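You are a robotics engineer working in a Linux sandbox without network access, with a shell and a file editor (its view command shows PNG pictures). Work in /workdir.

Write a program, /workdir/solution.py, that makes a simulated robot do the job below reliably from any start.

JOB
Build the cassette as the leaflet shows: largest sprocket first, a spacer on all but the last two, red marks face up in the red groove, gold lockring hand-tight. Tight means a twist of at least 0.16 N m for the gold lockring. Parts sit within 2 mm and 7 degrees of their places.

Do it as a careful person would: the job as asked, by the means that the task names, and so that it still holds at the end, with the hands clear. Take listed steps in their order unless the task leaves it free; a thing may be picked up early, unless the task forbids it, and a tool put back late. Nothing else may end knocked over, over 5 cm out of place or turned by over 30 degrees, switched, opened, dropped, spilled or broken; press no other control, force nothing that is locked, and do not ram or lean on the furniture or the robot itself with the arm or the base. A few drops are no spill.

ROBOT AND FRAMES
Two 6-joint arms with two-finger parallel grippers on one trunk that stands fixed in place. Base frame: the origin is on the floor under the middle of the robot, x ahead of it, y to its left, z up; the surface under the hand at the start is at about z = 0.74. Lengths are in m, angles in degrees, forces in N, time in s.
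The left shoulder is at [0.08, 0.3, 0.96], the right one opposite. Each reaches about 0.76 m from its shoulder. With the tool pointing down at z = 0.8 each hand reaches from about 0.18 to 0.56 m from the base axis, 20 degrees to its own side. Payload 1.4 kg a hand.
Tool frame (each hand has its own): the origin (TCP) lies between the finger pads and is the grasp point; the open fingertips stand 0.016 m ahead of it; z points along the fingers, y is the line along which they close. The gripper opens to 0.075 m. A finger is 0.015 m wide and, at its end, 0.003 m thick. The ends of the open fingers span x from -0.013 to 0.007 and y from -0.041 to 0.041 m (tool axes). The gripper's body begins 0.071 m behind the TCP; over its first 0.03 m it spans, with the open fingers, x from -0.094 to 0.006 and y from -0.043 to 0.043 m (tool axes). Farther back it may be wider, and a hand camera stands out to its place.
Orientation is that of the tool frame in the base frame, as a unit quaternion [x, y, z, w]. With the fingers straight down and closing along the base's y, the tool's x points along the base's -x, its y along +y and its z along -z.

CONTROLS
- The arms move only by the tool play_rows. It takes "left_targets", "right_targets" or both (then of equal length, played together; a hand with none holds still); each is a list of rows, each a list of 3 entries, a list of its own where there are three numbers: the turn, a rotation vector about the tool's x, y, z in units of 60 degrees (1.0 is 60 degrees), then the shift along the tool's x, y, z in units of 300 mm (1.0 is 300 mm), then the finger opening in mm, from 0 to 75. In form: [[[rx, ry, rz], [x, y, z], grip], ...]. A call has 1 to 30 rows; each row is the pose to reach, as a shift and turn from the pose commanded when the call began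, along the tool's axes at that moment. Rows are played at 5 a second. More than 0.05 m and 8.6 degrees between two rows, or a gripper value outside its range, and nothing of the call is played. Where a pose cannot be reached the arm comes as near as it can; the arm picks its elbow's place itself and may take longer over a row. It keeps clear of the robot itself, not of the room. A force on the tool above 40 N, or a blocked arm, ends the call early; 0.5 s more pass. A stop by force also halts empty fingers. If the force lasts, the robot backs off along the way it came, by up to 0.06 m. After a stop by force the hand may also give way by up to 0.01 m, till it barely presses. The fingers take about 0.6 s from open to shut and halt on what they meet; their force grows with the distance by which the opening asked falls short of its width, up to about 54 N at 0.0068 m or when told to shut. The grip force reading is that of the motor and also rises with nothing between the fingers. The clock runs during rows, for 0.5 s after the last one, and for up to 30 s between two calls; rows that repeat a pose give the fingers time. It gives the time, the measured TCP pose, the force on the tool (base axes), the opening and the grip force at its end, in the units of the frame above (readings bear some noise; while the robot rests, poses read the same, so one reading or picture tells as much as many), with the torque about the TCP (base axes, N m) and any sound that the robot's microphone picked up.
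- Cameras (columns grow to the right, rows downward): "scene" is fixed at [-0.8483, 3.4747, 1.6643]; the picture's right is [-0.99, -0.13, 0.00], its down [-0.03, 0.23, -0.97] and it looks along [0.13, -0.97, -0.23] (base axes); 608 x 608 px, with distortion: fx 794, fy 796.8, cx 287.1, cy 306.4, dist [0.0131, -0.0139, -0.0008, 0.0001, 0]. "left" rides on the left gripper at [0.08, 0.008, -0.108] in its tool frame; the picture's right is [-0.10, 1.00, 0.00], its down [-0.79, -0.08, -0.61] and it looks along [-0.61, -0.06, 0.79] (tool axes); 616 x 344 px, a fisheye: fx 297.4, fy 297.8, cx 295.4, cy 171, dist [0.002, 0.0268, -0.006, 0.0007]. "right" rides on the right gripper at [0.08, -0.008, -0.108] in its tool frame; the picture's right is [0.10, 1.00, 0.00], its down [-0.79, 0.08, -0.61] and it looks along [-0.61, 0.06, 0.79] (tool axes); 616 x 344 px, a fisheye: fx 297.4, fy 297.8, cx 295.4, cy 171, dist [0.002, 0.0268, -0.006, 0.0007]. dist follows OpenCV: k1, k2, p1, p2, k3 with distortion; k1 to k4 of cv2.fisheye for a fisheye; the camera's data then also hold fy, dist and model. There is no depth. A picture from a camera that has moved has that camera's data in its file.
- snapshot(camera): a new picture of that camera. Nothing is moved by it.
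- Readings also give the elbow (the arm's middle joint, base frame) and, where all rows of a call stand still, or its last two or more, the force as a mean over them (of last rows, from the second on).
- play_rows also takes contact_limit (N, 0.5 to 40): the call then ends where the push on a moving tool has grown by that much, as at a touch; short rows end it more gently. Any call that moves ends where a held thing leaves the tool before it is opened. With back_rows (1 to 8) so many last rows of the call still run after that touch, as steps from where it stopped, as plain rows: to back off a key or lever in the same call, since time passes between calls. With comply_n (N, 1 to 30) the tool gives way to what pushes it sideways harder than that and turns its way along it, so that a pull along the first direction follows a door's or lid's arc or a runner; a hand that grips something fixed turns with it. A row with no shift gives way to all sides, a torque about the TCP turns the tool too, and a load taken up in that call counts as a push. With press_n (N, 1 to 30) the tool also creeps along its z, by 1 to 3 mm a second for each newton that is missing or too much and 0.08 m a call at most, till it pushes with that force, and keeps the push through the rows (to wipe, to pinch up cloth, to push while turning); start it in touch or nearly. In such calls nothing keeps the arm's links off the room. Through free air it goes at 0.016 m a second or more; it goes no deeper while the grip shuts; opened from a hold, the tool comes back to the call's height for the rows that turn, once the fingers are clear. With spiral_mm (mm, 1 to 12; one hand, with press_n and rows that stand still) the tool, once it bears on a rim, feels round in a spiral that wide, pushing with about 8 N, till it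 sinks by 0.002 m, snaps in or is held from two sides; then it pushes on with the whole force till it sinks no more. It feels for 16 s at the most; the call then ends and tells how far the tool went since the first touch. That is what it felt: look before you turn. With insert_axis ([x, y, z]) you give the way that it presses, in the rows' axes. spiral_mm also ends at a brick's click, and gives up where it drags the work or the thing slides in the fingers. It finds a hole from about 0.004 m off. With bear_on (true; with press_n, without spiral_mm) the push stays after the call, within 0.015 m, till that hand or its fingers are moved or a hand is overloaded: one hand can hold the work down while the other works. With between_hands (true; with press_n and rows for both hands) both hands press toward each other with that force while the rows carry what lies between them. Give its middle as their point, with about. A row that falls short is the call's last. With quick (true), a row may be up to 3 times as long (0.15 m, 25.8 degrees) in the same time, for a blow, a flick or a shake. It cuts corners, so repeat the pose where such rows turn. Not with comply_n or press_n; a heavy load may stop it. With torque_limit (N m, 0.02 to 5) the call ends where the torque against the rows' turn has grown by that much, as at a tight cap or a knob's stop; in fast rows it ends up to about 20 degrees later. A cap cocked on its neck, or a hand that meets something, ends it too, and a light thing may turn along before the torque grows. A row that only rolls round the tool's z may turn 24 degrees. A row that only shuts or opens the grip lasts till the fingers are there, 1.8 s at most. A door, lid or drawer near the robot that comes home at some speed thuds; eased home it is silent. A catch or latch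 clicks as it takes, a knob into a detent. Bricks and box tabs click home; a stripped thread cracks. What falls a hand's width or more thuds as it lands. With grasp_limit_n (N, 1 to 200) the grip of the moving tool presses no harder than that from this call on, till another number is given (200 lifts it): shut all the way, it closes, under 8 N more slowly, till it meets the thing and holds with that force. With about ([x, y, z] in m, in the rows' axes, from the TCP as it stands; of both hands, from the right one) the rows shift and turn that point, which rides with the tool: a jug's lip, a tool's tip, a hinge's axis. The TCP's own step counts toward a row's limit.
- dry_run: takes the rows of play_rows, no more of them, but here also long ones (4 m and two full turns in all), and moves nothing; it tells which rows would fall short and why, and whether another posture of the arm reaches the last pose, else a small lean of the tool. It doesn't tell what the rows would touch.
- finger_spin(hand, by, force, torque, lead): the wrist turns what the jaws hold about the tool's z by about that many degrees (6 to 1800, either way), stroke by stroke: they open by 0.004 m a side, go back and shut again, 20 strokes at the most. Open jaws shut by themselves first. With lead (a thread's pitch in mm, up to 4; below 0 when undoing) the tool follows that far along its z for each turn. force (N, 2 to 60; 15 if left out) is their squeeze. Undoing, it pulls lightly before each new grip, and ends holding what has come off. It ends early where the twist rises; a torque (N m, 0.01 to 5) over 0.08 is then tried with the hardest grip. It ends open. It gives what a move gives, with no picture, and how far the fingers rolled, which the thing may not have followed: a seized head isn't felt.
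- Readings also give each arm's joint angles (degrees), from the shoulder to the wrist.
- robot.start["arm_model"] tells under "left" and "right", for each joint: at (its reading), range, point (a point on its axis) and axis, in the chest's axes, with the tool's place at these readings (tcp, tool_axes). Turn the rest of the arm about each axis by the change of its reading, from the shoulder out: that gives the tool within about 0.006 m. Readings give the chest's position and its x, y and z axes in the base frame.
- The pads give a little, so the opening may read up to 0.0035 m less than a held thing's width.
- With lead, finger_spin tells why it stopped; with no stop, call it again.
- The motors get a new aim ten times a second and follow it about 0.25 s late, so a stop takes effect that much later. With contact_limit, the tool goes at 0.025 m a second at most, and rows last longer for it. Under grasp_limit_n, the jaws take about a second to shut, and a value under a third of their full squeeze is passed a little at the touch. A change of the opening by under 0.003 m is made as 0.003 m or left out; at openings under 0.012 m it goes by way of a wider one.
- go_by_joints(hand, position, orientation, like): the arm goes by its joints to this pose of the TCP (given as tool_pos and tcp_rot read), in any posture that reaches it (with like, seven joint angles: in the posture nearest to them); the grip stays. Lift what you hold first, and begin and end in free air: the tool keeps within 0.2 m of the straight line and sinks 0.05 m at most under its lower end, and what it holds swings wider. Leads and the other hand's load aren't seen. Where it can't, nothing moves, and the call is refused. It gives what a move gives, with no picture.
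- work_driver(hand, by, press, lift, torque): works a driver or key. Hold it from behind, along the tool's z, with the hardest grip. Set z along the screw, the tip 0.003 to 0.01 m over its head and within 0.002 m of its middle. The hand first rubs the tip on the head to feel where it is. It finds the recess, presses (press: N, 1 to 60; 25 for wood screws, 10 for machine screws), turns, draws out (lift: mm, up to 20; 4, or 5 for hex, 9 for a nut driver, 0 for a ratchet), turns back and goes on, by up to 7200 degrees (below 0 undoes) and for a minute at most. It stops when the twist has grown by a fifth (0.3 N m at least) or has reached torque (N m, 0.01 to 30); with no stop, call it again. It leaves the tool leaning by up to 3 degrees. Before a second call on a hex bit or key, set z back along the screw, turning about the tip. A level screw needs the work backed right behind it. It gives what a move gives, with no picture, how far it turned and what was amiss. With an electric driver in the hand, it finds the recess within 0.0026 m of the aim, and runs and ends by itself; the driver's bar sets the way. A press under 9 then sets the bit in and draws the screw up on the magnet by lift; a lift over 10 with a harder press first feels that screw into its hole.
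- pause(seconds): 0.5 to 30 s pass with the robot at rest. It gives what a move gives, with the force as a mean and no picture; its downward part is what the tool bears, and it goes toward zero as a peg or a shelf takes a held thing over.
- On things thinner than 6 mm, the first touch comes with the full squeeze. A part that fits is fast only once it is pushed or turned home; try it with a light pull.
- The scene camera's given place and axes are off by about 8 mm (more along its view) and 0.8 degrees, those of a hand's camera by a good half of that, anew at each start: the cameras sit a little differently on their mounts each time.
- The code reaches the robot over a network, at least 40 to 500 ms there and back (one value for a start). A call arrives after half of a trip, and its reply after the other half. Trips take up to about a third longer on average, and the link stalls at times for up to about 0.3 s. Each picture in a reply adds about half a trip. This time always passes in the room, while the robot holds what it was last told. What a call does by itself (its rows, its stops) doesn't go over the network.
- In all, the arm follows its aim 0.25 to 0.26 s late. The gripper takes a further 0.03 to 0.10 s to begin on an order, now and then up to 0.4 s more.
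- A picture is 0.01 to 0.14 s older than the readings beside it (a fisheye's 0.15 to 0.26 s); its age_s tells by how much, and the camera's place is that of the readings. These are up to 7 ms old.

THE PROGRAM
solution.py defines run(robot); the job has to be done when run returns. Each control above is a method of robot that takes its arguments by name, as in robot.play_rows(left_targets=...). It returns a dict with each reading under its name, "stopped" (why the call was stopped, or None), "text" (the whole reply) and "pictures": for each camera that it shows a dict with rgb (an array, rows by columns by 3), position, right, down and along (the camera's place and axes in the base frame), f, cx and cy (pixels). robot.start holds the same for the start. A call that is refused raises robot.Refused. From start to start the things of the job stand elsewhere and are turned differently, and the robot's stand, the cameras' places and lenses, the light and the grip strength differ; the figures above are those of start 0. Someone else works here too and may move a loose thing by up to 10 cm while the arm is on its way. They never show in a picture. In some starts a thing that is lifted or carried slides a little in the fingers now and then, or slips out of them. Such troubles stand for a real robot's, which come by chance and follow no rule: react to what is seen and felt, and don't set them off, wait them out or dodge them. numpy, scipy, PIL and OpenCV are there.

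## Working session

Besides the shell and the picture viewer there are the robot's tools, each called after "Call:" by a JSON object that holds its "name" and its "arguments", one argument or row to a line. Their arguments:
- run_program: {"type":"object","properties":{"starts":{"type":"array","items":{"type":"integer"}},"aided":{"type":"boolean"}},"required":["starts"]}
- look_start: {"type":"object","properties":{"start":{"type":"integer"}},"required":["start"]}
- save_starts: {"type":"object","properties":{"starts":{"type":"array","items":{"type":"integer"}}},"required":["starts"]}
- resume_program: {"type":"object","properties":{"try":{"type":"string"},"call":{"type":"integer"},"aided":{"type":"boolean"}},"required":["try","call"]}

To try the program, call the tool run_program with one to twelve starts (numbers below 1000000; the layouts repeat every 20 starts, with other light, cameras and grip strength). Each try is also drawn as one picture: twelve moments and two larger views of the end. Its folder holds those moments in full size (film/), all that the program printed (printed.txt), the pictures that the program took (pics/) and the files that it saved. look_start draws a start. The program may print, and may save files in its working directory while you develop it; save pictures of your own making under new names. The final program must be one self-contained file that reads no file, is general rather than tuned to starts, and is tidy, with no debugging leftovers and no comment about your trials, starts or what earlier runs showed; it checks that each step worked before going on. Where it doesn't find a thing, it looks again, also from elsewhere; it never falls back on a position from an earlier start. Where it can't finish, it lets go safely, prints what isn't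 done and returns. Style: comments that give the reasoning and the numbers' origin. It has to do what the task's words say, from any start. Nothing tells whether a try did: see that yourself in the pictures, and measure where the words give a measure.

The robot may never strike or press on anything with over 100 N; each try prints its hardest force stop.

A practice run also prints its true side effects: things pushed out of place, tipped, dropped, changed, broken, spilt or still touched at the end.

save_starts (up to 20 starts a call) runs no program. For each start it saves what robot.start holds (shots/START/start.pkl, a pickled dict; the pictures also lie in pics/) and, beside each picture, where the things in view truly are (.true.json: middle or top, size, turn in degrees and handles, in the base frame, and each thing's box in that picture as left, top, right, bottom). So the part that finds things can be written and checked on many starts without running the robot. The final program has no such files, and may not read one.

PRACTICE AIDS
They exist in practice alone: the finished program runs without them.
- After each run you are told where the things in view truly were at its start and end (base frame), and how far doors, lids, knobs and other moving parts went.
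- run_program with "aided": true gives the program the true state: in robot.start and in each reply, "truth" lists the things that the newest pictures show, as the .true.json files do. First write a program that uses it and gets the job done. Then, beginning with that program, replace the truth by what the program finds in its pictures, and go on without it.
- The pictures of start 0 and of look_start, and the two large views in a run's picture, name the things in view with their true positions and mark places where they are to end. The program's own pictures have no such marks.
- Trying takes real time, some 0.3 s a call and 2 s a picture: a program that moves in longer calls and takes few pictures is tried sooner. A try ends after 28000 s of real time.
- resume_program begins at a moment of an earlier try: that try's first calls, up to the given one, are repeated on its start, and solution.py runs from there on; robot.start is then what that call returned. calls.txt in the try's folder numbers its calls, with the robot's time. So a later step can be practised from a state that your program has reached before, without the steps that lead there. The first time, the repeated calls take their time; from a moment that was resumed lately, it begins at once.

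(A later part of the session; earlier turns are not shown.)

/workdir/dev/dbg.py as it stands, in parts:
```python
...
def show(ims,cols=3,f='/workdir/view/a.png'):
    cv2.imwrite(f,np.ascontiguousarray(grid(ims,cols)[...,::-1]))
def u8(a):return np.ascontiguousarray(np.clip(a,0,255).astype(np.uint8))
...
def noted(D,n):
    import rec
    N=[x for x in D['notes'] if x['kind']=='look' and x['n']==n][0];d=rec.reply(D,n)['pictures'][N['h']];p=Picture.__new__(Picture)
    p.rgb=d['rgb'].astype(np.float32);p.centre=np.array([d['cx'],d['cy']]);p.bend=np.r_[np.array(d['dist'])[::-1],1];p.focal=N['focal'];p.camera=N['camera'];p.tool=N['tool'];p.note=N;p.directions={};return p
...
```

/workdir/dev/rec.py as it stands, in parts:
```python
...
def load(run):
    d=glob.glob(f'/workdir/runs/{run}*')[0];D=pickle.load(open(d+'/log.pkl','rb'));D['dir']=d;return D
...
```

```bash
cd /workdir; cat src/c_pic.py src/d_fit.py src/e_shapes.py; cat dev/sol_full.py; cat dev/rec.py
```

```text
# ---------------------------------------------------------------------------
# Pictures
# ---------------------------------------------------------------------------

def camera_pose(data):
    return frame(1000 * np.array(data["position"]), data["along"], np.array(data["right"]))


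class Picture:
    """A fisheye picture, with the camera's place corrected by the arm's known errors."""

    def __init__(self, arm, data):
        self.arm, self.joints = arm, arm.joints.copy()
        self.rgb = data["rgb"].astype(np.float32)
        self.given_focal = np.array([data["f"], data["fy"]])
        self.centre = np.array([data["cx"], data["cy"]])
        self.bend = np.r_[np.array(data["dist"])[::-1], 1]
        self.read_tool = camera_pose(data) @ inverse(arm.given_mount)
        self.directions = {}
        self.correct()

    def correct(self, slack=0):
        arm = self.arm
        self.focal = self.given_focal * arm.focal
        true = arm.tool(self.joints + arm.errors(self.joints) + slack)
        self.tool = true @ inverse(arm.tool(self.joints)) @ self.read_tool
        self.camera = self.tool @ arm.mount

    def project(self, points):
        """Pixels of points in the base frame (the model of cv2.fisheye)."""
        local = (points - self.camera[:3, 3]) @ self.camera[:3, :3]
        off_axis = np.maximum(norm(local[..., :2], axis=-1, keepdims=True), 1e-9)
        angle = np.arctan2(off_axis, local[..., 2:])
        return self.centre + self.focal * local[..., :2] / off_axis * angle * np.polyval(self.bend, angle ** 2)

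    def rays(self, pixels):
        flat = (np.asarray(pixels, float) - self.centre) / self.focal
        angle = bent = np.maximum(norm(flat, axis=-1, keepdims=True), 1e-9)
        for _ in range(6):
            angle = bent / np.polyval(self.bend, angle ** 2)
        return np.concatenate([flat / bent * np.sin(angle), np.cos(angle)], -1) @ self.camera[:3, :3].T

    def on_level(self, pixels, height):
        """Where the pixels' rays meet a level plane; rays that don't go down end far away."""
        rays, eye = self.rays(pixels), self.camera[:3, 3]
        return eye + rays * (eye[2] - height) / np.maximum(-rays[..., 2:], 1e-3)

    def inside(self, pixels, border=4):
        size = np.array(self.rgb.shape[1::-1])
        return ((pixels >= border) & (pixels < size - border)).all(-1)

    def sample(self, pixels, image=None):
        pixels = pixels.astype(np.float32)
        image = self.rgb if image is None else image
        return cv2.remap(image, pixels[..., 0], pixels[..., 1], cv2.INTER_CUBIC, borderMode=cv2.BORDER_REPLICATE)

    def edge_directions(self, blur=1.1):
        """For each pixel: how clear an edge it shows (0 to 1), and that times the cosine and
        the sine of twice its normal's angle. Steps of under 6 grey levels a pixel count little."""
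        if blur not in self.directions:
            across, down = (cv2.Sobel(self.rgb, -1, *order, scale=1 / 8) for order in ((1, 0), (0, 1)))
            terms = np.dstack([term.sum(2) for term in (across ** 2 + down ** 2, across ** 2 - down ** 2, 2 * across * down)])
            terms = cv2.GaussianBlur(terms, (0, 0), 1.1)
            self.directions[blur] = cv2.GaussianBlur(terms / (terms[..., :1] + 6 ** 2), (0, 0), max(blur - 1.1, 0.01))
        return self.directions[blur]

    def jaggedness(self):
        """High where edges of several directions lie close together, as along a row of teeth."""
        clear, cosine, sine = cv2.split(self.edge_directions(4.5))
        return clear - np.hypot(cosine, sine)

    # --- coloured patches

    def redness(self):
        red, green, blue = cv2.split(self.rgb)
        return (red - np.maximum(green, blue) - abs(green - blue)) / (red + 30)

    def goldness(self):
        red, green, blue = cv2.split(self.rgb)
        return np.minimum(red - blue, 2.2 * (green - blue)) / (red + 30)

    def rims(self, mask, least):
        """Outer rims (pixels) of the mask's patches that lie wholly in the picture."""
        found = cv2.findContours(mask.astype(np.uint8), cv2.RETR_LIST, cv2.CHAIN_APPROX_NONE)[0]
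        outer = [rim[:, 0] for rim in found if len(rim) >= least and cv2.contourArea(rim, True) <= 0]
        return [rim for rim in outer if len(rim) < 600 and self.inside(rim, 2).all()]

    def red_spots(self):
        """Middle (pixel) of each small red patch, and the mean colour round it."""
        redness, spots = self.redness(), []
        for rim in self.rims(redness > 0.2, 4):
            (left, top), (right, bottom) = rim.min(0) - 2, rim.max(0) + 3
            if max(right - left, bottom - top) < 45 and redness[top:bottom, left:right].max() > 0.28:
                weight = np.clip(redness[top:bottom, left:right] - 0.08, 0, None) * self.rgb[top:bottom, left:right, 0]
                rows, columns = np.mgrid[top:bottom, left:right]
                middle = np.array([(weight * columns).sum(), (weight * rows).sum()]) / weight.sum()
                around = middle + (rim - middle) + 4 * unit(rim - middle + 1e-6)
                spots.append((middle, np.median(self.sample(around[None])[0], axis=0)))
        return spots

    def round_patches(self, image, levels, height, radius, tolerance, roundness=0.06):
        """Middles (pixels) of patches that, laid on the level plane, are circles of about that radius."""
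        found = []
        for threshold in levels:
            for rim in self.rims(image > threshold, 20):
                flat = self.on_level(rim, height)[:, :2]
                mean = flat.mean(0)
                if abs(norm(flat - mean, axis=1).mean() / radius - 1) > tolerance:
                    continue
                # An ellipse, since the camera's tilt may be known badly.
                middle, sides, angle = cv2.fitEllipse((flat - mean).astype(np.float32))
                local = (flat - mean - middle) @ pose(turn=(0, 0, angle))[:2, :2] / np.maximum(sides, 1e-3) * 2
                error = norm(local, axis=1).std()
                if error < roundness and min(sides) > (1 - 1.3 * tolerance) * max(sides):
                    found.append((error, self.project(np.r_[mean + middle, height])))
        best = []
        for _, pixel in sorted(found, key=lambda entry: entry[0]):
            if all(norm(pixel - other) > 5 for other in best):
                best.append(pixel)
        return best


# ---------------------------------------------------------------------------
# Fitting a known outline to a picture
# ---------------------------------------------------------------------------
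# An outline is an array of rows: point (3), tangent (3), direction out of the
# material (3), and shade: 1 where the material is the lighter side of the edge,
# -1 where it is the darker one, 0 where that depends on the light.

def edge(points, tangents, outward, shade):
    points = np.asarray(points, float)
    return np.c_[points, unit(tangents) + 0 * points, unit(outward) + 0 * points, np.full(len(points), shade)]


def stroke(start, end, count, outward, shade=0):
    shares = (np.arange(count) + 0.5)[:, None] / count
    return edge(start + shares * np.subtract(end, start), np.subtract(end, start), outward, shade)


def circle(radius, height, count, shade=0, hole=False, middle=(0, 0, 0)):
    angles = np.arange(count) * 360 / count
    spokes = level(angles)
    return edge(middle + radius * spokes + height * UP, level(angles + 90), -spokes if hole else spokes, shade)


def outline_in(picture, outline, where):
    """Pixels of the outline, and the edges' normals in the picture."""
    points = placed(where, outline[:, :3])
    pixels = picture.project(points)
    along = unit(picture.project(points + 0.1 * outline[:, 3:6] @ where[:3, :3].T) - pixels + 1e-9)
    out = picture.project(points + 0.1 * outline[:, 6:9] @ where[:3, :3].T) - pixels
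    normals = along[:, ::-1] * (1, -1)
    return pixels, normals * np.where((normals * out).sum(1) < 0, -1, 1)[:, None]


def edge_strengths(picture, pixels, normals, shades, span):
    """Offsets along the normals, and how sharply the colour changes at each."""
    offsets = np.arange(-span - 0.75, span + 0.76, 0.25)
    lines = pixels[:, None] + offsets[:, None] * normals[:, None]
    sideways = 0.8 * normals[:, None, ::-1] * (1, -1)
    colours = sum(picture.sample(lines + k * sideways) for k in (-1, 0, 1)) / 3
    change = colours[:, 6:] - colours[:, :-6]
    strength = norm(change, axis=2)
    return offsets[3:-3], np.where(shades[:, None] * change.sum(2) <= 0, strength, 0)


def slid(picture, outline, where, span):
    """The pose shifted across the line of sight, by up to `span` pixels, to where most edges agree."""
    pixels, normals = outline_in(picture, outline, where)
    seen = picture.inside(pixels)
    offsets, strength = edge_strengths(picture, pixels[seen], normals[seen], outline[seen, 9], 1.5 * span + 1)
    # One strong edge must not outvote many faint ones.
    votes = cv2.GaussianBlur(strength ** 2 / (strength ** 2 + 25 ** 2), (9, 1), 2.5)
    votes -= cv2.blur(votes, (25, 1))
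    steps = np.arange(-span, span + 0.1, 0.5)
    shifts = np.stack(np.meshgrid(steps, steps), -1).reshape(-1, 2)
    columns = np.round((shifts @ normals[seen].T - offsets[0]) * 4).astype(int)
    scores = votes[np.arange(seen.sum()), columns].mean(1) * (1 - 0.15 * (norm(shifts, axis=1) / span) ** 2)
    return onto_pixel(picture, where, outline[seen, :3].mean(0), shift=shifts[scores.argmax()]), scores.max()


def onto_pixel(picture, where, point, pixel=None, shift=0):
    """The pose shifted across the line of sight so that one of its points shows at that pixel."""
    point, eye = placed(where, point), picture.camera[:3, 3]
    pixel = picture.project(point) + shift if pixel is None else pixel
    return moved(where, eye + picture.rays(pixel) * norm(point - eye) - point)


class Edges:
    """The edges that a picture shows within `span` pixels of an outline."""

    def __init__(self, picture, outline, where, span):
        pixels, normals = outline_in(picture, outline, where)
        seen = picture.inside(pixels)
        self.picture, self.points, self.normals = picture, outline[seen, :3], normals[seen]
        self.pixels, self.trust = pixels[seen], np.zeros(seen.sum())
        if not seen.any():
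            return
        offsets, strength = edge_strengths(picture, self.pixels, self.normals, outline[seen, 9], span + 0.25)
        before, here, after = strength[:, :-2], strength[:, 1:-1], strength[:, 2:]
        peaks = np.where((here >= before) & (here > after), here, 0)
        pick = np.arange(len(peaks)), (np.sqrt(peaks) * np.exp(-(offsets[1:-1] / span) ** 2)).argmax(1)
        bend = np.minimum(before[pick] - 2 * here[pick] + after[pick], -1e-6)
        found = offsets[1:-1][pick[1]] + 0.25 * np.clip(0.5 * (before[pick] - after[pick]) / bend, -1, 1)
        self.pixels = self.pixels + found[:, None] * self.normals
        # Steps of under 10 grey levels are the picture's grain.
        self.trust = np.clip((peaks[pick] - 10) / 25, 0, 1)

    def misses(self, where):
        return ((self.picture.project(placed(where, self.points)) - self.pixels) * self.normals).sum(1)


def fit(views, guess, spread, start=None, spans=(3, 2, 1.5, 1.5)):
    """Pose at which outlines lie on the edges of pictures, and the share of them that does.

    `views` lists (picture, outline). `spread` tells how far the guess may be off:
    mm along and degrees about its own axes. The search begins at `start`."""
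    spread = np.asarray(spread, float)
    change = np.zeros(6) if start is None else difference(inverse(guess) @ start, np.eye(4))
    for span in spans:
        edges = [Edges(picture, outline, guess @ pose(change[:3], change[3:]), span) for picture, outline in views]
        trust = np.concatenate([found.trust for found in edges])
        if len(trust) < 8:
            return guess, 0.0

        def misses(values):
            return np.concatenate([found.misses(guess @ pose(values[:3], values[3:])) for found in edges])

        miss = misses(change)
        slopes = np.stack([misses(change + 0.01 * step) - miss for step in np.eye(6)], 1) / 0.01
        for _ in range(3):
            weights = trust / (1 + (miss / (0.4 * span)) ** 2) ** 2 / 0.5 ** 2      # an edge is good to half a pixel
            system = slopes.T @ (weights[:, None] * slopes) + np.diag(spread ** -2)
            change = change - np.linalg.solve(system, slopes.T @ (weights * miss) + change / spread ** 2)
            miss = misses(change)
    return guess @ pose(change[:3], change[3:]), np.mean((trust > 0) & (abs(miss) < 0.7))


def find(picture, outline, guess, spread, reach_pixels=12, spans=(3, 2, 1.5, 1.5)):
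    """Like `fit`, for a thing that may show some pixels away from where it is expected."""
    if picture.inside(picture.project(placed(guess, outline[:, :3]))).sum() < 8:
        return guess, 0.0
    return fit([(picture, outline)], guess, spread, slid(picture, outline, guess, reach_pixels)[0], spans)


def matched(picture, outline, where, span):
    """Score (0 to 1) and pose of the best shift across the line of sight, by up to `span` pixels.
    Unlike `slid` it copes with teeth that are more than a few pixels off."""
    pixels, normals = outline_in(picture, outline, where)
    seen = picture.inside(pixels, -span)
    if seen.sum() < 0.3 * len(outline):
        return 0.0, where
    spots = pixels[seen].round().astype(int)
    corner, size = spots.min(0), np.ptp(spots, axis=0) + 1
    angles = 2 * np.arctan2(normals[seen, 1], normals[seen, 0])
    pattern = np.zeros((size[1], size[0], 2), np.float32)
    np.add.at(pattern, tuple((spots - corner).T[::-1]), np.c_[np.cos(angles), np.sin(angles)] / len(outline))
    window = cv2.warpAffine(picture.edge_directions()[..., 1:], np.c_[np.eye(2), span - corner], tuple((size + 2 * span).tolist()))
    _, score, _, place = cv2.minMaxLoc(cv2.matchTemplate(window, pattern, cv2.TM_CCORR))
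    return score, onto_pixel(picture, where, outline[:, :3].mean(0), shift=np.subtract(place, span))


def hunt(picture, outline, guesses, span, spread):
    """Score and pose of the best fit that begins at one of many guesses."""
    starts = sorted((matched(picture, outline, guess, span) for guess in guesses), key=lambda start: -start[0])
    poses = [fit([(picture, outline)], start, spread)[0] for _, start in starts[:4]]
    return max((matched(picture, outline, where, 0) for where in poses), key=lambda result: result[0])


def smooth_rings(picture, outline, floor, low, high):
    """Likely poses of a ring that lies flat on the floor, between two corners of it, the likeliest first."""
    guesses = [floor @ pose((x, y, 0)) for x in range(low[0], high[0], 18) for y in range(low[1], high[1], 18)]
    return [where for _, where in sorted((matched(picture, outline, guess, 13) for guess in guesses), key=lambda result: -result[0])]


def jagged_rings(picture, radius, floor, low, high):
    """Likely poses of a ring of teeth that lies or leans on the floor, between two corners of it, the likeliest first.

    The picture is cast into a block of 3 mm cells. For each tilt, the sum of that block's
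    shifted copies scores all places at once; a wider ring has to be free of teeth."""
    step, pad = 3, int(radius / 3) + 5
    sizes = np.subtract(high, low) // step
    cells = np.moveaxis(np.mgrid[-pad:sizes[0] + pad, -pad:sizes[1] + pad, -4:2 * pad], 0, -1) * step + np.r_[low, 0]
    pixels = picture.project(placed(floor, cells.reshape(len(cells), -1, 3)))
    # The clutter round the floor is left out.
    behind = placed(inverse(floor), picture.on_level(pixels, floor[2, 3]))[..., :2]
    seen = picture.inside(pixels) & ((behind > np.subtract(low, 25)) & (behind < np.add(high, 25))).all(-1)
    block = np.moveaxis((picture.sample(pixels, picture.jaggedness()) * seen).reshape(cells.shape[:3]), 2, 0).copy()
    sights = unit(placed(inverse(floor), picture.camera[:3, 3]) - cells[pad:-pad, pad:-pad, 4])
    found = []
    for tilt in range(0, 78, 7):
        for bearing in np.linspace(0, 360, int(52 * np.sin(np.radians(tilt))) + 1, endpoint=False):
            # It rests on the floor itself, or on a peg.
            for rise in np.array([1, PEG_HEIGHT]) + radius * np.sin(np.radians(tilt)):
                where, score = pose(rise * UP, tilt * level(bearing)), 0
                for weight, ring in ((1, radius), (-0.5, radius + 10)):
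                    for x, y, z in (placed(where, ring * level(np.arange(0, 360, 15))) / step).round().astype(int) + (pad, pad, 4):
                        score = score + weight * block[z, x:x + sizes[0], y:y + sizes[1]]
                score *= sights @ where[:3, 2] > 0.45       # seen edge on, a ring fits any line
                place = np.unravel_index(score.argmax(), sizes)
                found.append((score.max(), floor @ moved(where, np.r_[low + step * np.array(place), 0])))
    return [where for _, where in sorted(found, key=lambda entry: -entry[0])]


# ---------------------------------------------------------------------------
# Outlines of the fingers and the parts, measured in close-up pictures
# ---------------------------------------------------------------------------

# The outer ridge of a shut finger on the camera's side, from its tip backward (tool axes).
RIDGE = np.array([[6.4, 1.76, 12.3], [6.9, 6.25, -14.0], [7.0, 19.1, -45.0]])


def finger_outline(opening):
    parts = []
    for side in (1, -1):
        tip, bend, root = (RIDGE + (0, opening / 2, 0)) * (1, side, 1)
        parts += [stroke(tip, bend, 12, (0, side, 0), -1), stroke(bend, root, 20, (0, side, 0), -1),
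                  stroke(tip + (0, -0.4 * side, 0.7), tip + (0, -1.2 * side, 0.7), 2, (0, 0, 1), -1)]
    return np.vstack(parts)


def arc(radius, first, last, count, hole=False, shade=0, height=0):
    angles = first + (np.arange(count) + 0.5) / count * (last - first)
    spokes = level(angles)
    return edge(radius * spokes + height * UP, level(angles + 90), -spokes if hole else spokes, shade)


def bore_outline():
    """Nine tabs and the notches between them; the wide tab with the red mark points along -x."""
    parts = [arc(TAB_RADIUS, 169, 191, 3, True, 1)]
    for middle in range(-160, 161, 40):
        first, last = max(middle - 10.5, -165.5), min(middle + 10.5, 165.5)
        parts.append(arc(NOTCH_RADIUS, first + 3, last - 3, 3, True, 1))
        if middle < 160:
            parts.append(arc(TAB_RADIUS, last + 3, last + 16, 3, True, 1))
        for angle, way in ((first, 90), (last, -90)):
            parts.append(stroke(TAB_RADIUS * level(angle), NOTCH_RADIUS * level(angle), 1, level(angle + way), 1))
    return np.vstack(parts)


def pitch_radius(teeth):
    return 12.7 / 2 / np.sin(np.pi / teeth)          # half-inch chain


def teeth_outline(teeth):
    """Tip, flanks and root of every tooth."""
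    shares, heights = [0, 0.08, 0.24, 0.36, 0.5, 0.64, 0.76, 0.92], [2.5, 2.4, -0.7, -3.0, -3.9, -3.0, -0.7, 2.4]
    angles = 180 + (np.arange(teeth)[:, None] + shares).ravel() * 360 / teeth
    points = (pitch_radius(teeth) + np.tile(heights, teeth))[:, None] * level(angles)
    tangents = np.roll(points, -1, 0) - np.roll(points, 1, 0)
    return edge(points, tangents, np.cross(tangents, UP), 0)[::2]


def hidden(picture, points, tool, opening):
    """Which points a hand hides from the camera, going by a box round each finger and one round its body."""
    shares = np.r_[0, 0.02, 0.05, 0.09, 0.14, np.arange(0.2, 0.8, 0.05)][:, None, None]
    x, y, z = np.moveaxis(placed(inverse(tool), points + shares * (picture.camera[:3, 3] - points)), -1, 0)
    back, out = TIP_Z - z, abs(y) - opening / 2
    thickness = np.interp(back, (0, 30, 60), (3, 6.5, 19))
    finger = (back > -2) & (x > -10 - 0.7 * back) & (out > -2) & (out < thickness + 2)
    body = (z < -66) & (x > -98) & (abs(y) < 46)
    return ((x < 9) & (finger | body)).any(0)
import sys;sys.path.insert(0,'/workdir/dev')
from hook import *
def job(r):
    hook(r);sol.run(r)
def run(robot):rec.main(robot,job,7500)
"""Dev harness: records every call (pictures are in the try's pics folder)."""
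import sys,pickle,os,threading,time,traceback,glob,json
import numpy as np,cv2
cv2.setNumThreads(0)
np.set_printoptions(suppress=True,linewidth=220,precision=2)
def watchdog(sec,rec=None):
    def bark():
        print('WATCHDOG',flush=True)
        if rec:rec.save()
        os._exit(3)
    t=threading.Timer(sec,bark);t.daemon=True;t.start();return t
def strip(r):
    r=dict(r);r['pictures']={c:{k:v for k,v in p.items() if k!='rgb'} for c,p in r.get('pictures',{}).items()};return r
class Rec:
    def __init__(s,robot,base=0):
        s.robot=robot;s.start=robot.start;s.Refused=robot.Refused;s.log=[('start',{},strip(robot.start))];s.base=base;s.truth={};s.notes=[];s.out=open('log.txt','w');s.t0=time.time()
    def __getattr__(s,name):
        if name.startswith('__'):raise AttributeError(name)
        f=getattr(s.robot,name)
        def g(**kw):
            r=f(**kw);s.log.append((name,kw,strip(r)));s.last=r
            if 'truth' in r and name=='snapshot':s.truth={t['name']+('' if t['name']!='cassette spacer' else str(i)):t for i,t in enumerate(r['truth'])}
            for k in r:
                if not any(w in k for w in('joint','elbow','tool_pos','tcp_rot','opening','force','torque','chest','time','text','taken','truth','pictures','stopped','arm_model')):s.say('NEWKEY',k,str(r[k])[:150])
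            if r.get('stopped'):s.say('STOPPED',r['stopped'],r['text'].split(chr(10))[0][:200])
            return r
        return g
    @property
    def n(s):return s.base+len(s.log)-1
    def say(s,*a):print(f'[{s.n}]',*a,file=s.out,flush=True)
    def note(s,kind,**kw):s.notes.append(dict(kind=kind,n=s.n,**kw))
    def save(s):pickle.dump(dict(log=s.log,notes=s.notes,base=s.base),open('log.pkl','wb'))
def main(robot,fn,limit=900,base=0):
    rec=Rec(robot,base);w=watchdog(limit,rec)
    try:fn(rec)
    except Exception:
        rec.say(traceback.format_exc());print(traceback.format_exc()[-200:])
    finally:
        w.cancel();rec.save();print('calls',rec.n,'real',round(time.time()-rec.t0),'cpu',round(time.process_time()))
def load(run):
    d=glob.glob(f'/workdir/runs/{run}*')[0];D=pickle.load(open(d+'/log.pkl','rb'));D['dir']=d;return D
def reply(D,n):
    i=n-D['base'];r=dict(D['log'][i][2]);r['pictures']={c:dict(p) for c,p in r['pictures'].items()}
    if 'files' not in D:
        fs=sorted(glob.glob(D['dir']+'/pics/*.png'),key=lambda f:int(os.path.basename(f).split('_')[0]));sn=[k for k,e in enumerate(D['log']) if e[0]=='snapshot']
        D['files']=dict(zip(sn,fs[len(fs)-len(sn):]))
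    for c,p in r['pictures'].items():
        p['rgb']=cv2.imread(D['files'][i] if i else f"{D['dir']}/pics/000_{c}.png")[...,::-1].copy()
    return r
def freeze(r,obj,tag):
    """pickle obj (without the robot / picture pixels) into the notes"""
    import io
    class Pk(pickle.Pickler):
        def persistent_id(s,o):
            if o is r:return 'robot'
            if isinstance(o,np.ndarray) and o.size>100000:return 'big'
    b=io.BytesIO();Pk(b).dump(obj);r.note('state',tag=tag,data=b.getvalue());r.say('STATE',tag)
def thaw(r,run,tag):
    import io
    D=load(run);n=[n for n in D['notes'] if n['kind']=='state' and n['tag']==tag][-1]
    class Up(pickle.Unpickler):
        def persistent_load(s,p):return r if p=='robot' else None
    if hasattr(r,'base'):r.base=n['n']
    return Up(io.BytesIO(n['data'])).load()
```

```bash
cd /workdir; cat dev/lg.sh; cat dev/fits.py | head -30; ls runs | tail -14; grep -h descent runs/031*/log.txt runs/030*/log.txt | cut -c1-60 | awk '{print $1,$3}' | tr '\n' ';' | cut -c1-1500
```

```text
#!/bin/bash
# lg.sh RUN [from call] [to call] [grep]
grep '^\[[0-9]' /workdir/runs/$1/log.txt | awk -F'[][]' -v a=${2:-0} -v b=${3:-99999} '$2>=a && $2<=b' | grep -E "${4:-.}" | sed 's/array//g;s/  */ /g;s/\[ /[/g;s/\(\.[0-9][0-9]\)[0-9]*/\1/g' | cut -c1-${W:-170}
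"""fits.py run calls(py expr) [half] [cols] : overlays of noted fits"""
import sys;sys.path.insert(0,'/workdir/dev')
from dbg import *;import rec
ims=[];A=sys.argv[1:];half=int(A.pop(0));cols=int(A.pop(0));sc=max(2,round(230/half))
while A:
    D=rec.load(A.pop(0));F={n['pic']:n for n in D['notes'] if n['kind']=='fit'}
    for n in eval(A.pop(0)):
        p=noted(D,n)
        if n in F:W=F[n]['where'];im=over(p,F[n]['outline'],W,sc)
        else:W=p.tool@pose((0,0,20));im=over(p,np.zeros((0,10)),W,sc)
        im=crop(p,im,W[:3,3],half,sc).copy();cv2.putText(im,str(n),(5,15),0,.6,(255,255,0),1);ims.append(im)
show(ims,cols)
030_start77
030_start78
031_start79
031_start80
031_start81
031_start82
031_start83
031_start84
031_start85
031_start86
031_start87
031_start88
031_start89
031_start90
[571] 5.737792320017661;[818] 5.466298639835259;[613] 0.36373906838730363;[633] 0.39807089457053735;[653] 0.2781262376245195;[675] 0.24124469059029252;[697] 0.2987691321040984;[721] 0.3753031099452073;[744] 0.16279247086413307;[767] 0.3460219943806351;[788] 0.2722469954438793;[627] 3.596141253594965;[723] 5.046294548264541;[650] 5.08786001120518;[875] 1.454992078481041;[974] 4.265727982296994;[1028] 5.560163439248868;[598] 4.757948353767688;[610] 4.912193557509909;[449] 0.5404189503536827;[476] 1.1377803081767297;[526] 1.396268970635333;[593] 3.347888629391946;[633] 3.679360473210295;[714] 4.956907487672083;
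```

```bash
cd /workdir; grep -n -E "touch|regrip|stroke|descent|TROUBLE|STOPPED|pulled" runs/031_start83/log.txt | tail -150 | head -60 | cut -c1-150
```

```text
538:[411] stroke True 119 35.1 [0.07 0.   0.  ] [ 1.11  2.3  -6.41 -0.1   0.3  -0.39]
540:[412] pulled [ 0.07  0.23  1.2   0.29  1.1  -0.74] [-0.8 -2.5 -6. ]
547:[418] touch [ 7.07  1.01  3.7   0.75 -1.96 -0.18] [ 0.4 -0.1  1.4] [-6.7  -1.31 -8.78 -0.92  1.65  0.14]
553:[423] regrip 37.8 [-0.18 -0.08  0.13 -0.07 -0.08 -0.07]
556:[425] stroke True 118 37.8 [ 0.04 -0.04  0.01] [ 2.96  1.87 -4.63 -0.2  -0.38 -0.44]
563:[431] regrip 37.1 [ 1.23 -0.08  0.52  0.02 -0.49 -0.15]
566:[433] stroke True 119 36.7 [ 0.17 -0.03 -0.01] [ 1.67  1.8  -5.12  0.11 -0.08  0.03]
573:[439] regrip 36.5 [ 0.69  0.01  0.75 -0.08 -0.32 -0.1 ]
576:[441] stroke True 118 35.5 [0.07 0.02 0.  ] [ 2.69  1.5  -5.23 -0.23 -0.25 -0.15]
584:[448] regrip 37.8 [ 0.51  0.74 -0.3  -0.12 -0.42 -0.04]
587:[450] stroke True 118 37.8 [ 0.1  -0.02  0.03] [ 2.17  1.69 -4.23 -0.08 -0.33 -0.18]
594:[456] regrip 37.1 [ 0.97  0.52 -0.32  0.19 -0.29 -0.26]
597:[458] stroke True 118 37.1 [0.02 0.02 0.01] [ 1.87  1.9  -4.24 -0.14 -0.26 -0.5 ]
605:[465] regrip 36.2 [ 0.81 -0.8   0.78 -0.13 -0.33 -0.05]
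608:[467] stroke True 118 35.3 [ 0.33 -0.25  0.04] [ 4.06  0.25 -4.96 -0.01 -0.54 -0.22]
617:[475] regrip 43.9 [-2.49  0.03 -0.43  0.15  1.46 -0.92]
623:[480] regrip 36.900000000000006 [ 0.18  0.01  0.17  0.27 -0.02 -0.63]
626:[482] stroke True 117 35.1 [ 0.23 -0.05  0.13] [ 4.49  0.18 -4.31 -0.43 -0.67 -0.56]
633:[488] regrip 37.6 [ 0.89  0.13  0.52  0.22 -0.36 -0.3 ]
636:[490] stroke True 118 37.6 [ 0.11 -0.05  0.07] [ 1.96  1.48 -5.41 -0.17 -0.34  0.03]
644:[497] regrip 37.3 [ 0.28  0.31  1.23  0.2  -0.49  0.18]
647:[499] stroke True 119 37.1 [ 0.15 -0.04  0.05] [ 2.48  1.37 -6.07 -0.03 -0.29 -0.15]
655:[506] regrip 34.9 [ 0.78 -0.28  1.15  0.48  0.25 -1.17]
658:[508] stroke True 117 34.9 [0.13 0.02 0.04] [ 2.48  1.69 -6.04 -0.48 -0.06 -0.43]
665:[514] regrip 38.0 [ 0.81  2.78  2.    0.83 -0.73  0.18]
668:[516] stroke True 119 38.0 [ 0.06 -0.03  0.04] [ 0.08  2.31 -6.68  0.1  -0.08 -0.03]
675:[522] regrip 35.1 [ 1.33  1.79  2.33  0.91 -0.46 -0.15]
678:[524] stroke True 119 35.1 [ 0.08 -0.05  0.02] [ 0.16  2.5  -6.73  0.09  0.04  0.05]
686:[531] regrip 37.8 [ 0.83  2.6   2.37  0.78 -0.38 -0.05]
689:[533] stroke True 118 37.8 [-0.06  0.06  0.02] [ 0.41  2.42 -6.91 -0.08  0.38 -0.55]
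698:[541] regrip 51.8 [ 0.17  0.62  0.57  0.09 -0.35  0.07]
705:[547] regrip 52.2 [-0.05  0.49 -1.02 -0.01 -0.21 -0.01]
713:[554] regrip 52.2 [-0.23  0.21 -0.96  0.02  0.1  -0.17]
721:[561] regrip 52.2 [ 0.47 -0.13 -0.69 -0.11  0.05  0.13]
724:[563] TROUBLE the lockring's flange isn't in the fingers
738:[579] touch [ 2.16 -0.66  3.14  0.19 -0.4  -0.12] [ 0.6 -0.6  2. ] [ -2.32   2.94 -13.    -0.06   0.72   0.37]
746:[586] regrip 35.8 [ 0.98  1.36 -1.49  0.18 -0.08 -0.22]
749:[588] stroke True 120 35.5 [ 0.03 -0.05  0.03] [-2.27  3.59 -3.01  0.23  0.26  0.2 ]
758:[596] regrip 34.9 [ 0.14 -0.13  0.11 -0.05 -0.54 -0.08]
761:[598] stroke True 119 34.9 [-0.01 -0.03  0.05] [-0.34  2.54 -4.81  0.28  0.12 -0.47]
768:[604] regrip 37.6 [ 0.52  0.04 -1.   -0.1  -0.15 -0.06]
770:[605] STOPPED stopped in row 23 (right hand): the held thing left the tool; the commanded pose is now the measured one time: 1679.3
771:[605] stroke False 71 0.0 [0.01 0.03 0.  ] [0. 0. 0. 0. 0. 0.]
778:[611] touch [ 0.53  1.05  2.18  0.38 -0.53  0.06] [1.4 0.1 3.1] [ 0.86 -0.71 -6.12 -0.28  0.15 -0.28]
781:[613] descent 0.36373906838730363 {'name': 'gold lockring', 'centre': [0.501, -0.03, 0.919], 'size': [0.039, 0.039, 0.012], 'yaw': 100.0, 'tilt': 
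785:[616] regrip 35.1 [ 1.14 -0.35  0.13 -0.27 -0.14  0.02]
799:[625] regrip 35.1 [ 0.66 -1.22  0.19 -0.33 -0.28 -0.52]
801:[626] STOPPED stopped in row 11 (right hand): the held thing left the tool; the commanded pose is now the measured one time: 1725.6
802:[626] stroke False 26 0.0 [-0.03 -0.02 -0.01] [0. 0. 0. 0. 0. 0.]
808:[631] touch [ 0.26  0.27  2.14  0.24 -0.17 -0.09] [ 1.5 -0.4  4.1] [ 1.2   0.24 -5.76 -0.06 -0.41 -0.11]
811:[633] descent 0.39807089457053735 {'name': 'gold lockring', 'centre': [0.501, -0.03, 0.919], 'size': [0.039, 0.039, 0.012], 'yaw': 100.0, 'tilt': 
815:[636] regrip 35.1 [ 0.51  0.34  0.59  0.01 -0.1  -0.09]
829:[645] regrip 35.1 [ 0.63 -0.05  0.72  0.01 -0.41 -0.08]
831:[646] STOPPED stopped in row 10 (right hand): the held thing left the tool; the commanded pose is now the measured one time: 1768.1
832:[646] stroke False 26 0.0 [ 0.   -0.01 -0.01] [0. 0. 0. 0. 0. 0.]
838:[651] touch [ 0.03  0.85  2.26  0.46 -0.37  0.14] [ 0.6 -0.2  3.1] [ 0.94 -1.75 -6.21 -0.22 -0.17 -0.16]
841:[653] descent 0.2781262376245195 {'name': 'gold lockring', 'centre': [0.501, -0.03, 0.919], 'size': [0.039, 0.039, 0.012], 'yaw': 100.0, 'tilt': 0
845:[656] regrip 35.1 [ 0.42  0.46  0.66 -0.11 -0.14 -0.01]
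861:[667] regrip 35.8 [ 1.27 -0.13 -1.18 -0.27 -0.08  0.02]
863:[668] STOPPED stopped in row 10 (right hand): the held thing left the tool; the commanded pose is now the measured one time: 1815.6
```

```bash
cd /workdir; W=120 dev/lg.sh 031_start83 613 660 "twist|regrip|stroke"; for s in 79 86 87 82; do echo == $s; W=110 dev/lg.sh 031_start$s 0 9999 "touch|stroke False|twist|descent" | tail -32; done
```

```text
[616] regrip 35.1 [1.14 -0.35 0.13 -0.27 -0.14 0.02]
[617] twist [-0.02 0.06 0.15] [0.8 -0.1 1.9] 1.6 34.9
[618] twist [0.04 0.06 0.18] [1.4 0.6 1.4] 3.9 34.9
[619] twist [0. 0.11 0.4 ] [1.9 -0.5 1.5] 5.9 34.9
[620] twist [0.05 0.07 0.57] [2.1 -0.8 1.4] 7.8 34.9
[625] regrip 35.1 [0.66 -1.22 0.19 -0.33 -0.28 -0.52]
[626] stroke False 26 0.0 [-0.03 -0.02 -0.01] [0. 0. 0. 0. 0. 0.]
[636] regrip 35.1 [0.51 0.34 0.59 0.01 -0.1 -0.09]
[637] twist [-0.01 0.1 0.15] [1.9 0.1 1.2] 1.6 34.9
[638] twist [0.02 -0.02 0.15] [0.9 -0.7 0.1] 4.0 34.9
[639] twist [0.03 0.11 0.35] [2.1 -1.1 0.7] 5.8 34.9
[640] twist [-0.01 0.03 0.52] [1.7 -0.9 1.6] 7.7 34.9
[645] regrip 35.1 [0.63 -0.05 0.72 0.01 -0.41 -0.08]
[646] stroke False 26 0.0 [0. -0.01 -0.01] [0. 0. 0. 0. 0. 0.]
[656] regrip 35.1 [0.42 0.46 0.66 -0.11 -0.14 -0.01]
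[657] twist [0. 0.12 0.17] [1.3 0.2 1.9] 1.5 34.9
[658] twist [-0.01 0. 0.25] [1.5 -0.7 2.2] 3.7 34.9
[659] twist [-0.02 0.03 0.38] [2.5 -1.6 2.1] 5.8 34.9
[660] twist [-0.01 0.1 0.54] [0.3 -0.5 1.9] 7.6 34.9
== 79
[407] touch [3.48 3.35 7.49 1.43 -1.76 0.22] [4.1 1. 4. ] [-2.76 -4.55 -12.17 -1.31 1.5 -0.27]
[563] stroke False 113 26.1 [0.01 -0.05 0.03] [0. 0. 0. 0. 0. 0.]
[569] touch [-0.43 0.62 1.75 0.37 -0.53 -0.17] [1.2 -0.1 2.7] [0.82 -0.25 -4.85 -0.17 0.06 0.05]
[571] descent 5.73 {'name': 'gold lockring', 'centre': [0.50, -0.03, 0.92], 'size': [0.03, 0.03, 0.01], 'yaw':
[576] twist [0.02 0.02 0.03] [2.4 0.8 1.3] 1.8 35.1
[577] twist [0.07 -0.11 0.12] [-0.9 -1.3 -0.9] 3.7 34.8
[578] twist [0.04 -0.06 0.18] [1. -0.8 0.6] 6.0 34.8
[579] twist [0. 0.11 0.37] [1.7 -0.7 0.9] 8.3 34.8
[580] twist [0. 0.1 0.66] [2.1 -1.4 1.3] 9.8 34.8
== 86
[502] touch [4.61 3.55 6.54 1.38 -1.69 0.15] [1.4 0.5 2.6] [-3.53 -4.56 -10.88 -1.33 1.34 -0.23]
[643] stroke False 34 0.0 [0.03 -0.02 0. ] [0. 0. 0. 0. 0. 0.]
[648] touch [0.83 0.98 1.45 0.56 -0.77 -0.14] [1.9 0.5 1. ] [0.31 -1.48 -3.68 -0.26 0.02 -0.04]
[650] descent 5.08 {'name': 'gold lockring', 'centre': [0.51, -0.03, 0.92], 'size': [0.03, 0.03, 0.01], 'yaw':
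[655] twist [-0.01 0. 0.08] [1. 0.1 1.1] 1.8 35.0
[656] twist [0.03 -0.05 0.19] [1.2 0. 0.2] 3.6 35.0
[657] twist [0.05 0.01 0.21] [1.4 -0.8 0.5] 5.9 35.0
[658] twist [0.01 0. 0.39] [1.3 -0.3 1.1] 8.2 35.0
[659] twist [-0.01 0.04 0.54] [1.5 -1.3 0.1] 9.9 35.0
== 87
[873] touch [-1.19 0.42 2.46 0.48 -0.25 0.14] [-0.3 -0.6 3.3] [2.05 -0.83 -7.06 -0.4 -0.28 -0.27]
[875] descent 1.45 {'name': 'gold lockring', 'centre': [0.50, -0.03, 0.92], 'size': [0.03, 0.03, 0.01], 'yaw':
[879] twist [0. -0.09 0.04] [2.1 0.4 0.9] 1.8 35.3
[880] twist [0.01 0.02 0.03] [2.1 -0.9 1.2] 4.3 35.3
[881] twist [0.04 -0.17 0.06] [1.7 0.7 0.1] 7.0 35.3
[882] twist [-0.02 -0.07 0.04] [1.2 -0.1 1.8] 9.2 35.3
[883] twist [-0.05 -0.06 0.03] [0.7 0.3 1.2] 11.9 35.3
[884] twist [-0.04 -0.11 0.04] [0. 0.5 0.9] 14.5 35.3
[885] twist [-0.04 -0.13 0.05] [0.3 0.1 0.2] 16.6 35.3
[886] twist [0. -0.14 0.06] [-0.3 0.1 0. ] 19.2 35.0
[887] twist [-0.01 -0.03 0.05] [0.6 0.5 1. ] 22.0 35.0
[888] twist [0.01 -0.03 0.01] [1. 0. 0.8] 24.2 35.0
[967] stroke False 62 0.0 [-0.01 0.06 0.01] [0. 0. 0. 0. 0. 0.]
[972] touch [-0.39 -0.07 -0.35 0.32 -0.31 -0.02] [1.6 -0.2 2.6] [2.09 -0.05 -4.24 -0.31 -0.22 0.05]
[974] descent 4.26 {'name': 'gold lockring', 'centre': [0.50, -0.03, 0.92], 'size': [0.03, 0.03, 0.01], 'yaw':
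[979] twist [0. 0. 0.06] [0.5 -0.4 -0.6] 2.0 35.0
[980] twist [0.01 0.09 0.05] [1.8 0. -0.2] 4.3 35.0
[981] twist [0. 0.02 0.04] [0.4 1.2 0.6] 6.9 35.0
[982] twist [0.07 0.03 0.04] [0.6 0.4 0.6] 9.4 35.0
[983] twist [0.04 -0.07 0.07] [1.5 -0.4 -0.2] 11.6 35.0
[984] twist [-0.03 -0.11 0.05] [-0.2 -0.6 1.9] 14.3 35.0
[985] twist [0.03 0.05 0.04] [1.6 0.2 0.3] 17.1 35.0
[986] twist [-0.01 0.02 0.08] [0.6 1.1 1.1] 19.5 35.0
[987] twist [0.1 0.03 0.05] [-0.6 1.2 -1.2] 21.9 35.0
[988] twist [0.05 0.03 0.08] [0.7 0.8 0.7] 23.9 35.0
[1020] stroke False 83 0.0 [0.05 -0.03 0.07] [0. 0. 0. 0. 0. 0.]
[1026] touch [0.42 -0.25 -1.64 0.2 -0.24 -0.16] [-2.8 -1.3 0.8] [0.61 -0.25 -2.86 -0.08 -0.27 0.1 ]
[1028] descent 5.56 {'name': 'gold lockring', 'centre': [0.50, -0.03, 0.92], 'size': [0.03, 0.03, 0.01], 'yaw'
[1032] twist [-0.04 0.22 0.2 ] [1.3 -0.4 1.6] 1.7 35.0
[1033] twist [0. 0.04 0.24] [1. -0.6 1.7] 3.3 35.0
[1034] twist [0.01 -0.01 0.36] [1.3 -1.6 1.5] 5.9 35.0
[1035] twist [-0.01 0.05 0.43] [1.9 0. 0.6] 7.9 35.0
== 82
[675] touch [5.26 3.69 6.72 1.55 -2.1 0.02] [2.7 1. 3.1] [-4.59 -3.94 -11.55 -1.57 1.67 -0.14]
[811] stroke False 38 0.0 [0. 0.02 0.07] [0. 0. 0. 0. 0. 0.]
[816] touch [3.6 1.79 1.25 0.6 -0.97 -0.03] [-0.3 0.5 1.5] [-1.94 -2.57 -5.99 -0.63 0.56 -0.17]
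[818] descent 5.46 {'name': 'gold lockring', 'centre': [0.50, -0.03, 0.92], 'size': [0.03, 0.03, 0.01], 'yaw':
[822] twist [0.02 0.1 -0.05] [1.6 0. 0.4] 2.1 35.5
[823] twist [0.01 0.02 0.06] [1.9 0.1 0.9] 4.1 35.5
[824] twist [0.01 0.04 0.2 ] [2.1 -0.9 0.3] 6.2 35.2
[825] twist [-0.02 0.16 0.45] [1.5 0.1 1.5] 8.3 35.2
```

```bash
cd /workdir; W=130 dev/lg.sh 031_start80 0 9999 "peg |TROUBLE|refind" | head -40; cat dev/dbg.py | head -60
```

```text
[100] refind 12 10.8 7 [0.83 -2.51 0. 0. 0. 0.39]
[139] peg [3.11 0.8 1.49 0.01 0.15 -0. ] 0.92
[143] TROUBLE the left hand came down on something None
[150] refind 13 12.3 7 [1.04 3.16 0. 0. 0. -0.57]
[204] peg [2.68 0.51 1.19 -0.05 0.02 0. ] 1.0
[206] TROUBLE the right hand came down on something None
[213] refind 13 12.1 8 [0.26 -0.12 0. 0. 0. 0. ]
[249] peg [2.85 0.14 1.39 -0.03 -0.01 0. ] 0.96
[251] TROUBLE the right hand came down on something None
[258] refind 14 12.9 8 [-0.44 0.24 0. 0. 0. 0. ]
[292] peg [3.9 -0.07 1.31 -0.05 -0.04 0. ] 0.94
[294] TROUBLE the right hand came down on something None
[301] refind 14 12.3 8 [0.71 0.05 0. 0. 0. 0. ]
[337] peg [3.04 -0.06 1.28 -0.04 -0.03 -0. ] 1.0
[339] TROUBLE the right hand came down on something None
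[346] refind 16 14.7 8 [-0.6 -0.31 0. 0. 0. 0. ]
[382] peg [3.94 -0.31 1.26 0.02 -0.05 0. ] 0.96
[384] TROUBLE the right hand came down on something None
[391] refind 15 13.9 8 [0.29 0.18 0. 0. 0. 0. ]
[427] peg [3.01 0.26 1.29 -0. -0.01 0. ] 0.96
[429] TROUBLE the right hand came down on something None
[436] refind 15 14.0 8 [0.14 -0.04 0. 0. 0. 0. ]
[474] peg [2.8 0.08 1.42 -0.03 -0.02 -0. ] 1.0
[476] TROUBLE the right hand came down on something None
[483] refind 13 12.3 7 [-0.37 0.19 0. 0. 0. 0. ]
[523] peg [3.58 -0.4 1.37 -0.04 0.04 0. ] 0.92
[526] TROUBLE the right hand came down on something None
[571] refind 13 12.2 6 [-4.13 -4.44 0. 0. 0. 0. ]
import sys,pickle,numpy as np,cv2
sys.path.insert(0,'/workdir/dev')
import sol
from sol import *
np.set_printoptions(suppress=True,linewidth=220,precision=2)
class Still:
    def __init__(s,start):s.start=start
def grid(ims,cols):
    h=max(i.shape[0] for i in ims);w=max(i.shape[1] for i in ims)
    M=np.zeros(((len(ims)+cols-1)//cols*h,cols*w,3),np.uint8)
    for k,i in enumerate(ims):M[k//cols*h:k//cols*h+i.shape[0],k%cols*w:k%cols*w+i.shape[1]]=i
    return M
def show(ims,cols=3,f='/workdir/view/a.png'):
    cv2.imwrite(f,np.ascontiguousarray(grid(ims,cols)[...,::-1]))
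def u8(a):return np.ascontiguousarray(np.clip(a,0,255).astype(np.uint8))
def ring(im,uv,col,r=6):cv2.circle(im,tuple(int(round(v)) for v in uv),r,col,1)
def load8(s):
    D=pickle.load(open(f'/workdir/runs/008_start{s}/log.pkl','rb'));R=Still(D['start']);A={h:Arm(R,h) for h in('left','right')};P=[]
    for e in D['log']:
        A[e['h']].read(e['read']);p=Picture(A[e['h']],e['pic']);p.tag=e['tag'];p.cmd=e['q'][A[e['h']].real];P.append(p)
    return A,P
LAY=dict(A=(601,20),B=(501,20),C=(551,-30),D=(501,-30))
def lay(s):
    s%=20
    return 'A' if s in(0,4) else 'B' if s in(1,5,8) else 'C' if s in(2,6,9,11) else 'D'
RACK={32:(35,245,822),24:(-35,245,806),18:(-100,244,795),14:(-160,243,787),28:(15,-245,814),21:(-65,-245,800),16:(-140,-247,791)}
def over(p,outl,where,scale=3,col=(0,255,0),im=None):
    if im is None:im=cv2.resize(u8(255*(p.rgb/255)**.7),None,fx=scale,fy=scale,interpolation=cv2.INTER_CUBIC)
    for q in p.project(placed(where,outl[:,:3])):
        x,y=np.round((q+.5)*scale-.5).astype(int)
        if 0<=x<im.shape[1]-1 and 0<=y<im.shape[0]-1:im[y:y+2,x:x+2]=col
    return im
def crop(p,im,point,half,scale=3):
    u=np.round(p.project(np.array(point,float))*scale).astype(int);h=half*scale
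    im=cv2.copyMakeBorder(im,h,h,h,h,cv2.BORDER_CONSTANT);u=np.clip(u,0,[616*scale,344*scale])
    return im[u[1]:u[1]+2*h,u[0]:u[0]+2*h]
def noted(D,n):
    import rec
    N=[x for x in D['notes'] if x['kind']=='look' and x['n']==n][0];d=rec.reply(D,n)['pictures'][N['h']];p=Picture.__new__(Picture)
    p.rgb=d['rgb'].astype(np.float32);p.centre=np.array([d['cx'],d['cy']]);p.bend=np.r_[np.array(d['dist'])[::-1],1];p.focal=N['focal'];p.camera=N['camera'];p.tool=N['tool'];p.note=N;p.directions={};return p
def rect(p,where,half,sc,g=.8):
    t=np.arange(-half,half,1/sc);X,Y=np.meshgrid(t,-t);return u8(255*(np.clip(p.sample(p.project(placed(where,np.stack([X,Y,0*X],-1)))),0,255)/255)**g)
```

```bash
cd /workdir; W=130 dev/lg.sh 031_start87 0 9999 "peg |TROUBLE|refind" | head -30; cat > /tmp/v.py <<'E'
import sys;sys.path.insert(0,'/workdir/dev')
from dbg import *;import rec
ims=[]
for run,ns in (('031_start80',[139,204,571]),('031_start86',[])):
    D=rec.load(run)
    if not ns: ns=[n['n'] for n in D['notes'] if n['kind']=='look'][-14:][:3]
    for n in ns: ims.append(u8(noted(D,n).rgb))
show(ims,2)
E
timeout 100 python /tmp/v.py
```

```text
[101] peg [1.79 -1.88 0.43 -0.14 0.1 0. ] 0.92
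[103] TROUBLE the left hand came down on something None
[110] refind 12 11.5 7 [-1.46 2.61 0. 0. 0. -0.4 ]
[145] peg [2.92 -3.86 0.36 -0.08 0.09 0. ] 0.94
[148] TROUBLE the left hand came down on something None
[155] refind 12 11.4 7 [-0.23 -0.36 0. 0. 0. 0. ]
[190] peg [3.22 -3.6 0.42 -0.14 0.09 0. ] 0.94
[193] TROUBLE the left hand came down on something None
[200] refind 12 11.4 7 [0.12 0.17 0. 0. 0. 0. ]
[235] peg [3.16 -3.45 0.69 -0.09 0.04 0. ] 0.96
[239] TROUBLE the left hand came down on something None
[248] refind 16 15.1 7 [0.47 -0.56 0. 0. 0. 0. ]
[279] peg [2.9 -3.47 0.25 -0.14 0.05 0. ] 0.92
[281] TROUBLE the left hand came down on something None
[290] refind 17 16.2 7 [-0.04 -0.16 0. 0. 0. 0. ]
[326] peg [3.04 -3.39 0.75 -0.09 0.1 0. ] 0.88
[329] TROUBLE the left hand came down on something None
[337] refind 17 16.1 7 [0.15 -0.63 0. 0. 0. 0. ]
[372] peg [3.15 -2.37 0.18 -0.05 0.06 0. ] 0.98
[375] TROUBLE the left hand came down on something None
[382] refind 12 11.4 7 [-0.41 1.14 0. 0. 0. 0. ]
[415] peg [3.18 -3.42 0.37 -0.09 0.1 0. ] 0.92
[446] TROUBLE the right hand was stopped: stopped in row 15 (right hand): the force on the tool passed its limit at 40 N (the read
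[454] refind 12 10.5 7 [0.36 0.03 0. 0. 0. 0. ]
[500] peg [4.45 -2.22 0.1 -0.01 0.01 0. ] 0.98
[546] peg [2.85 -4.01 0.49 -0.13 0.1 0. ] 0.96
[590] peg [4.2 -2.62 0.24 -0.02 0.05 0. ] 1.0
[634] peg [-7.69 0.19 5.06 -0.28 -0.4 0. ] 0.88
[644] TROUBLE the spacer isn't in the fingers None
[654] refind 13 11.5 5 [1.25 -0.92 0. 0. 0. 0. ]
```

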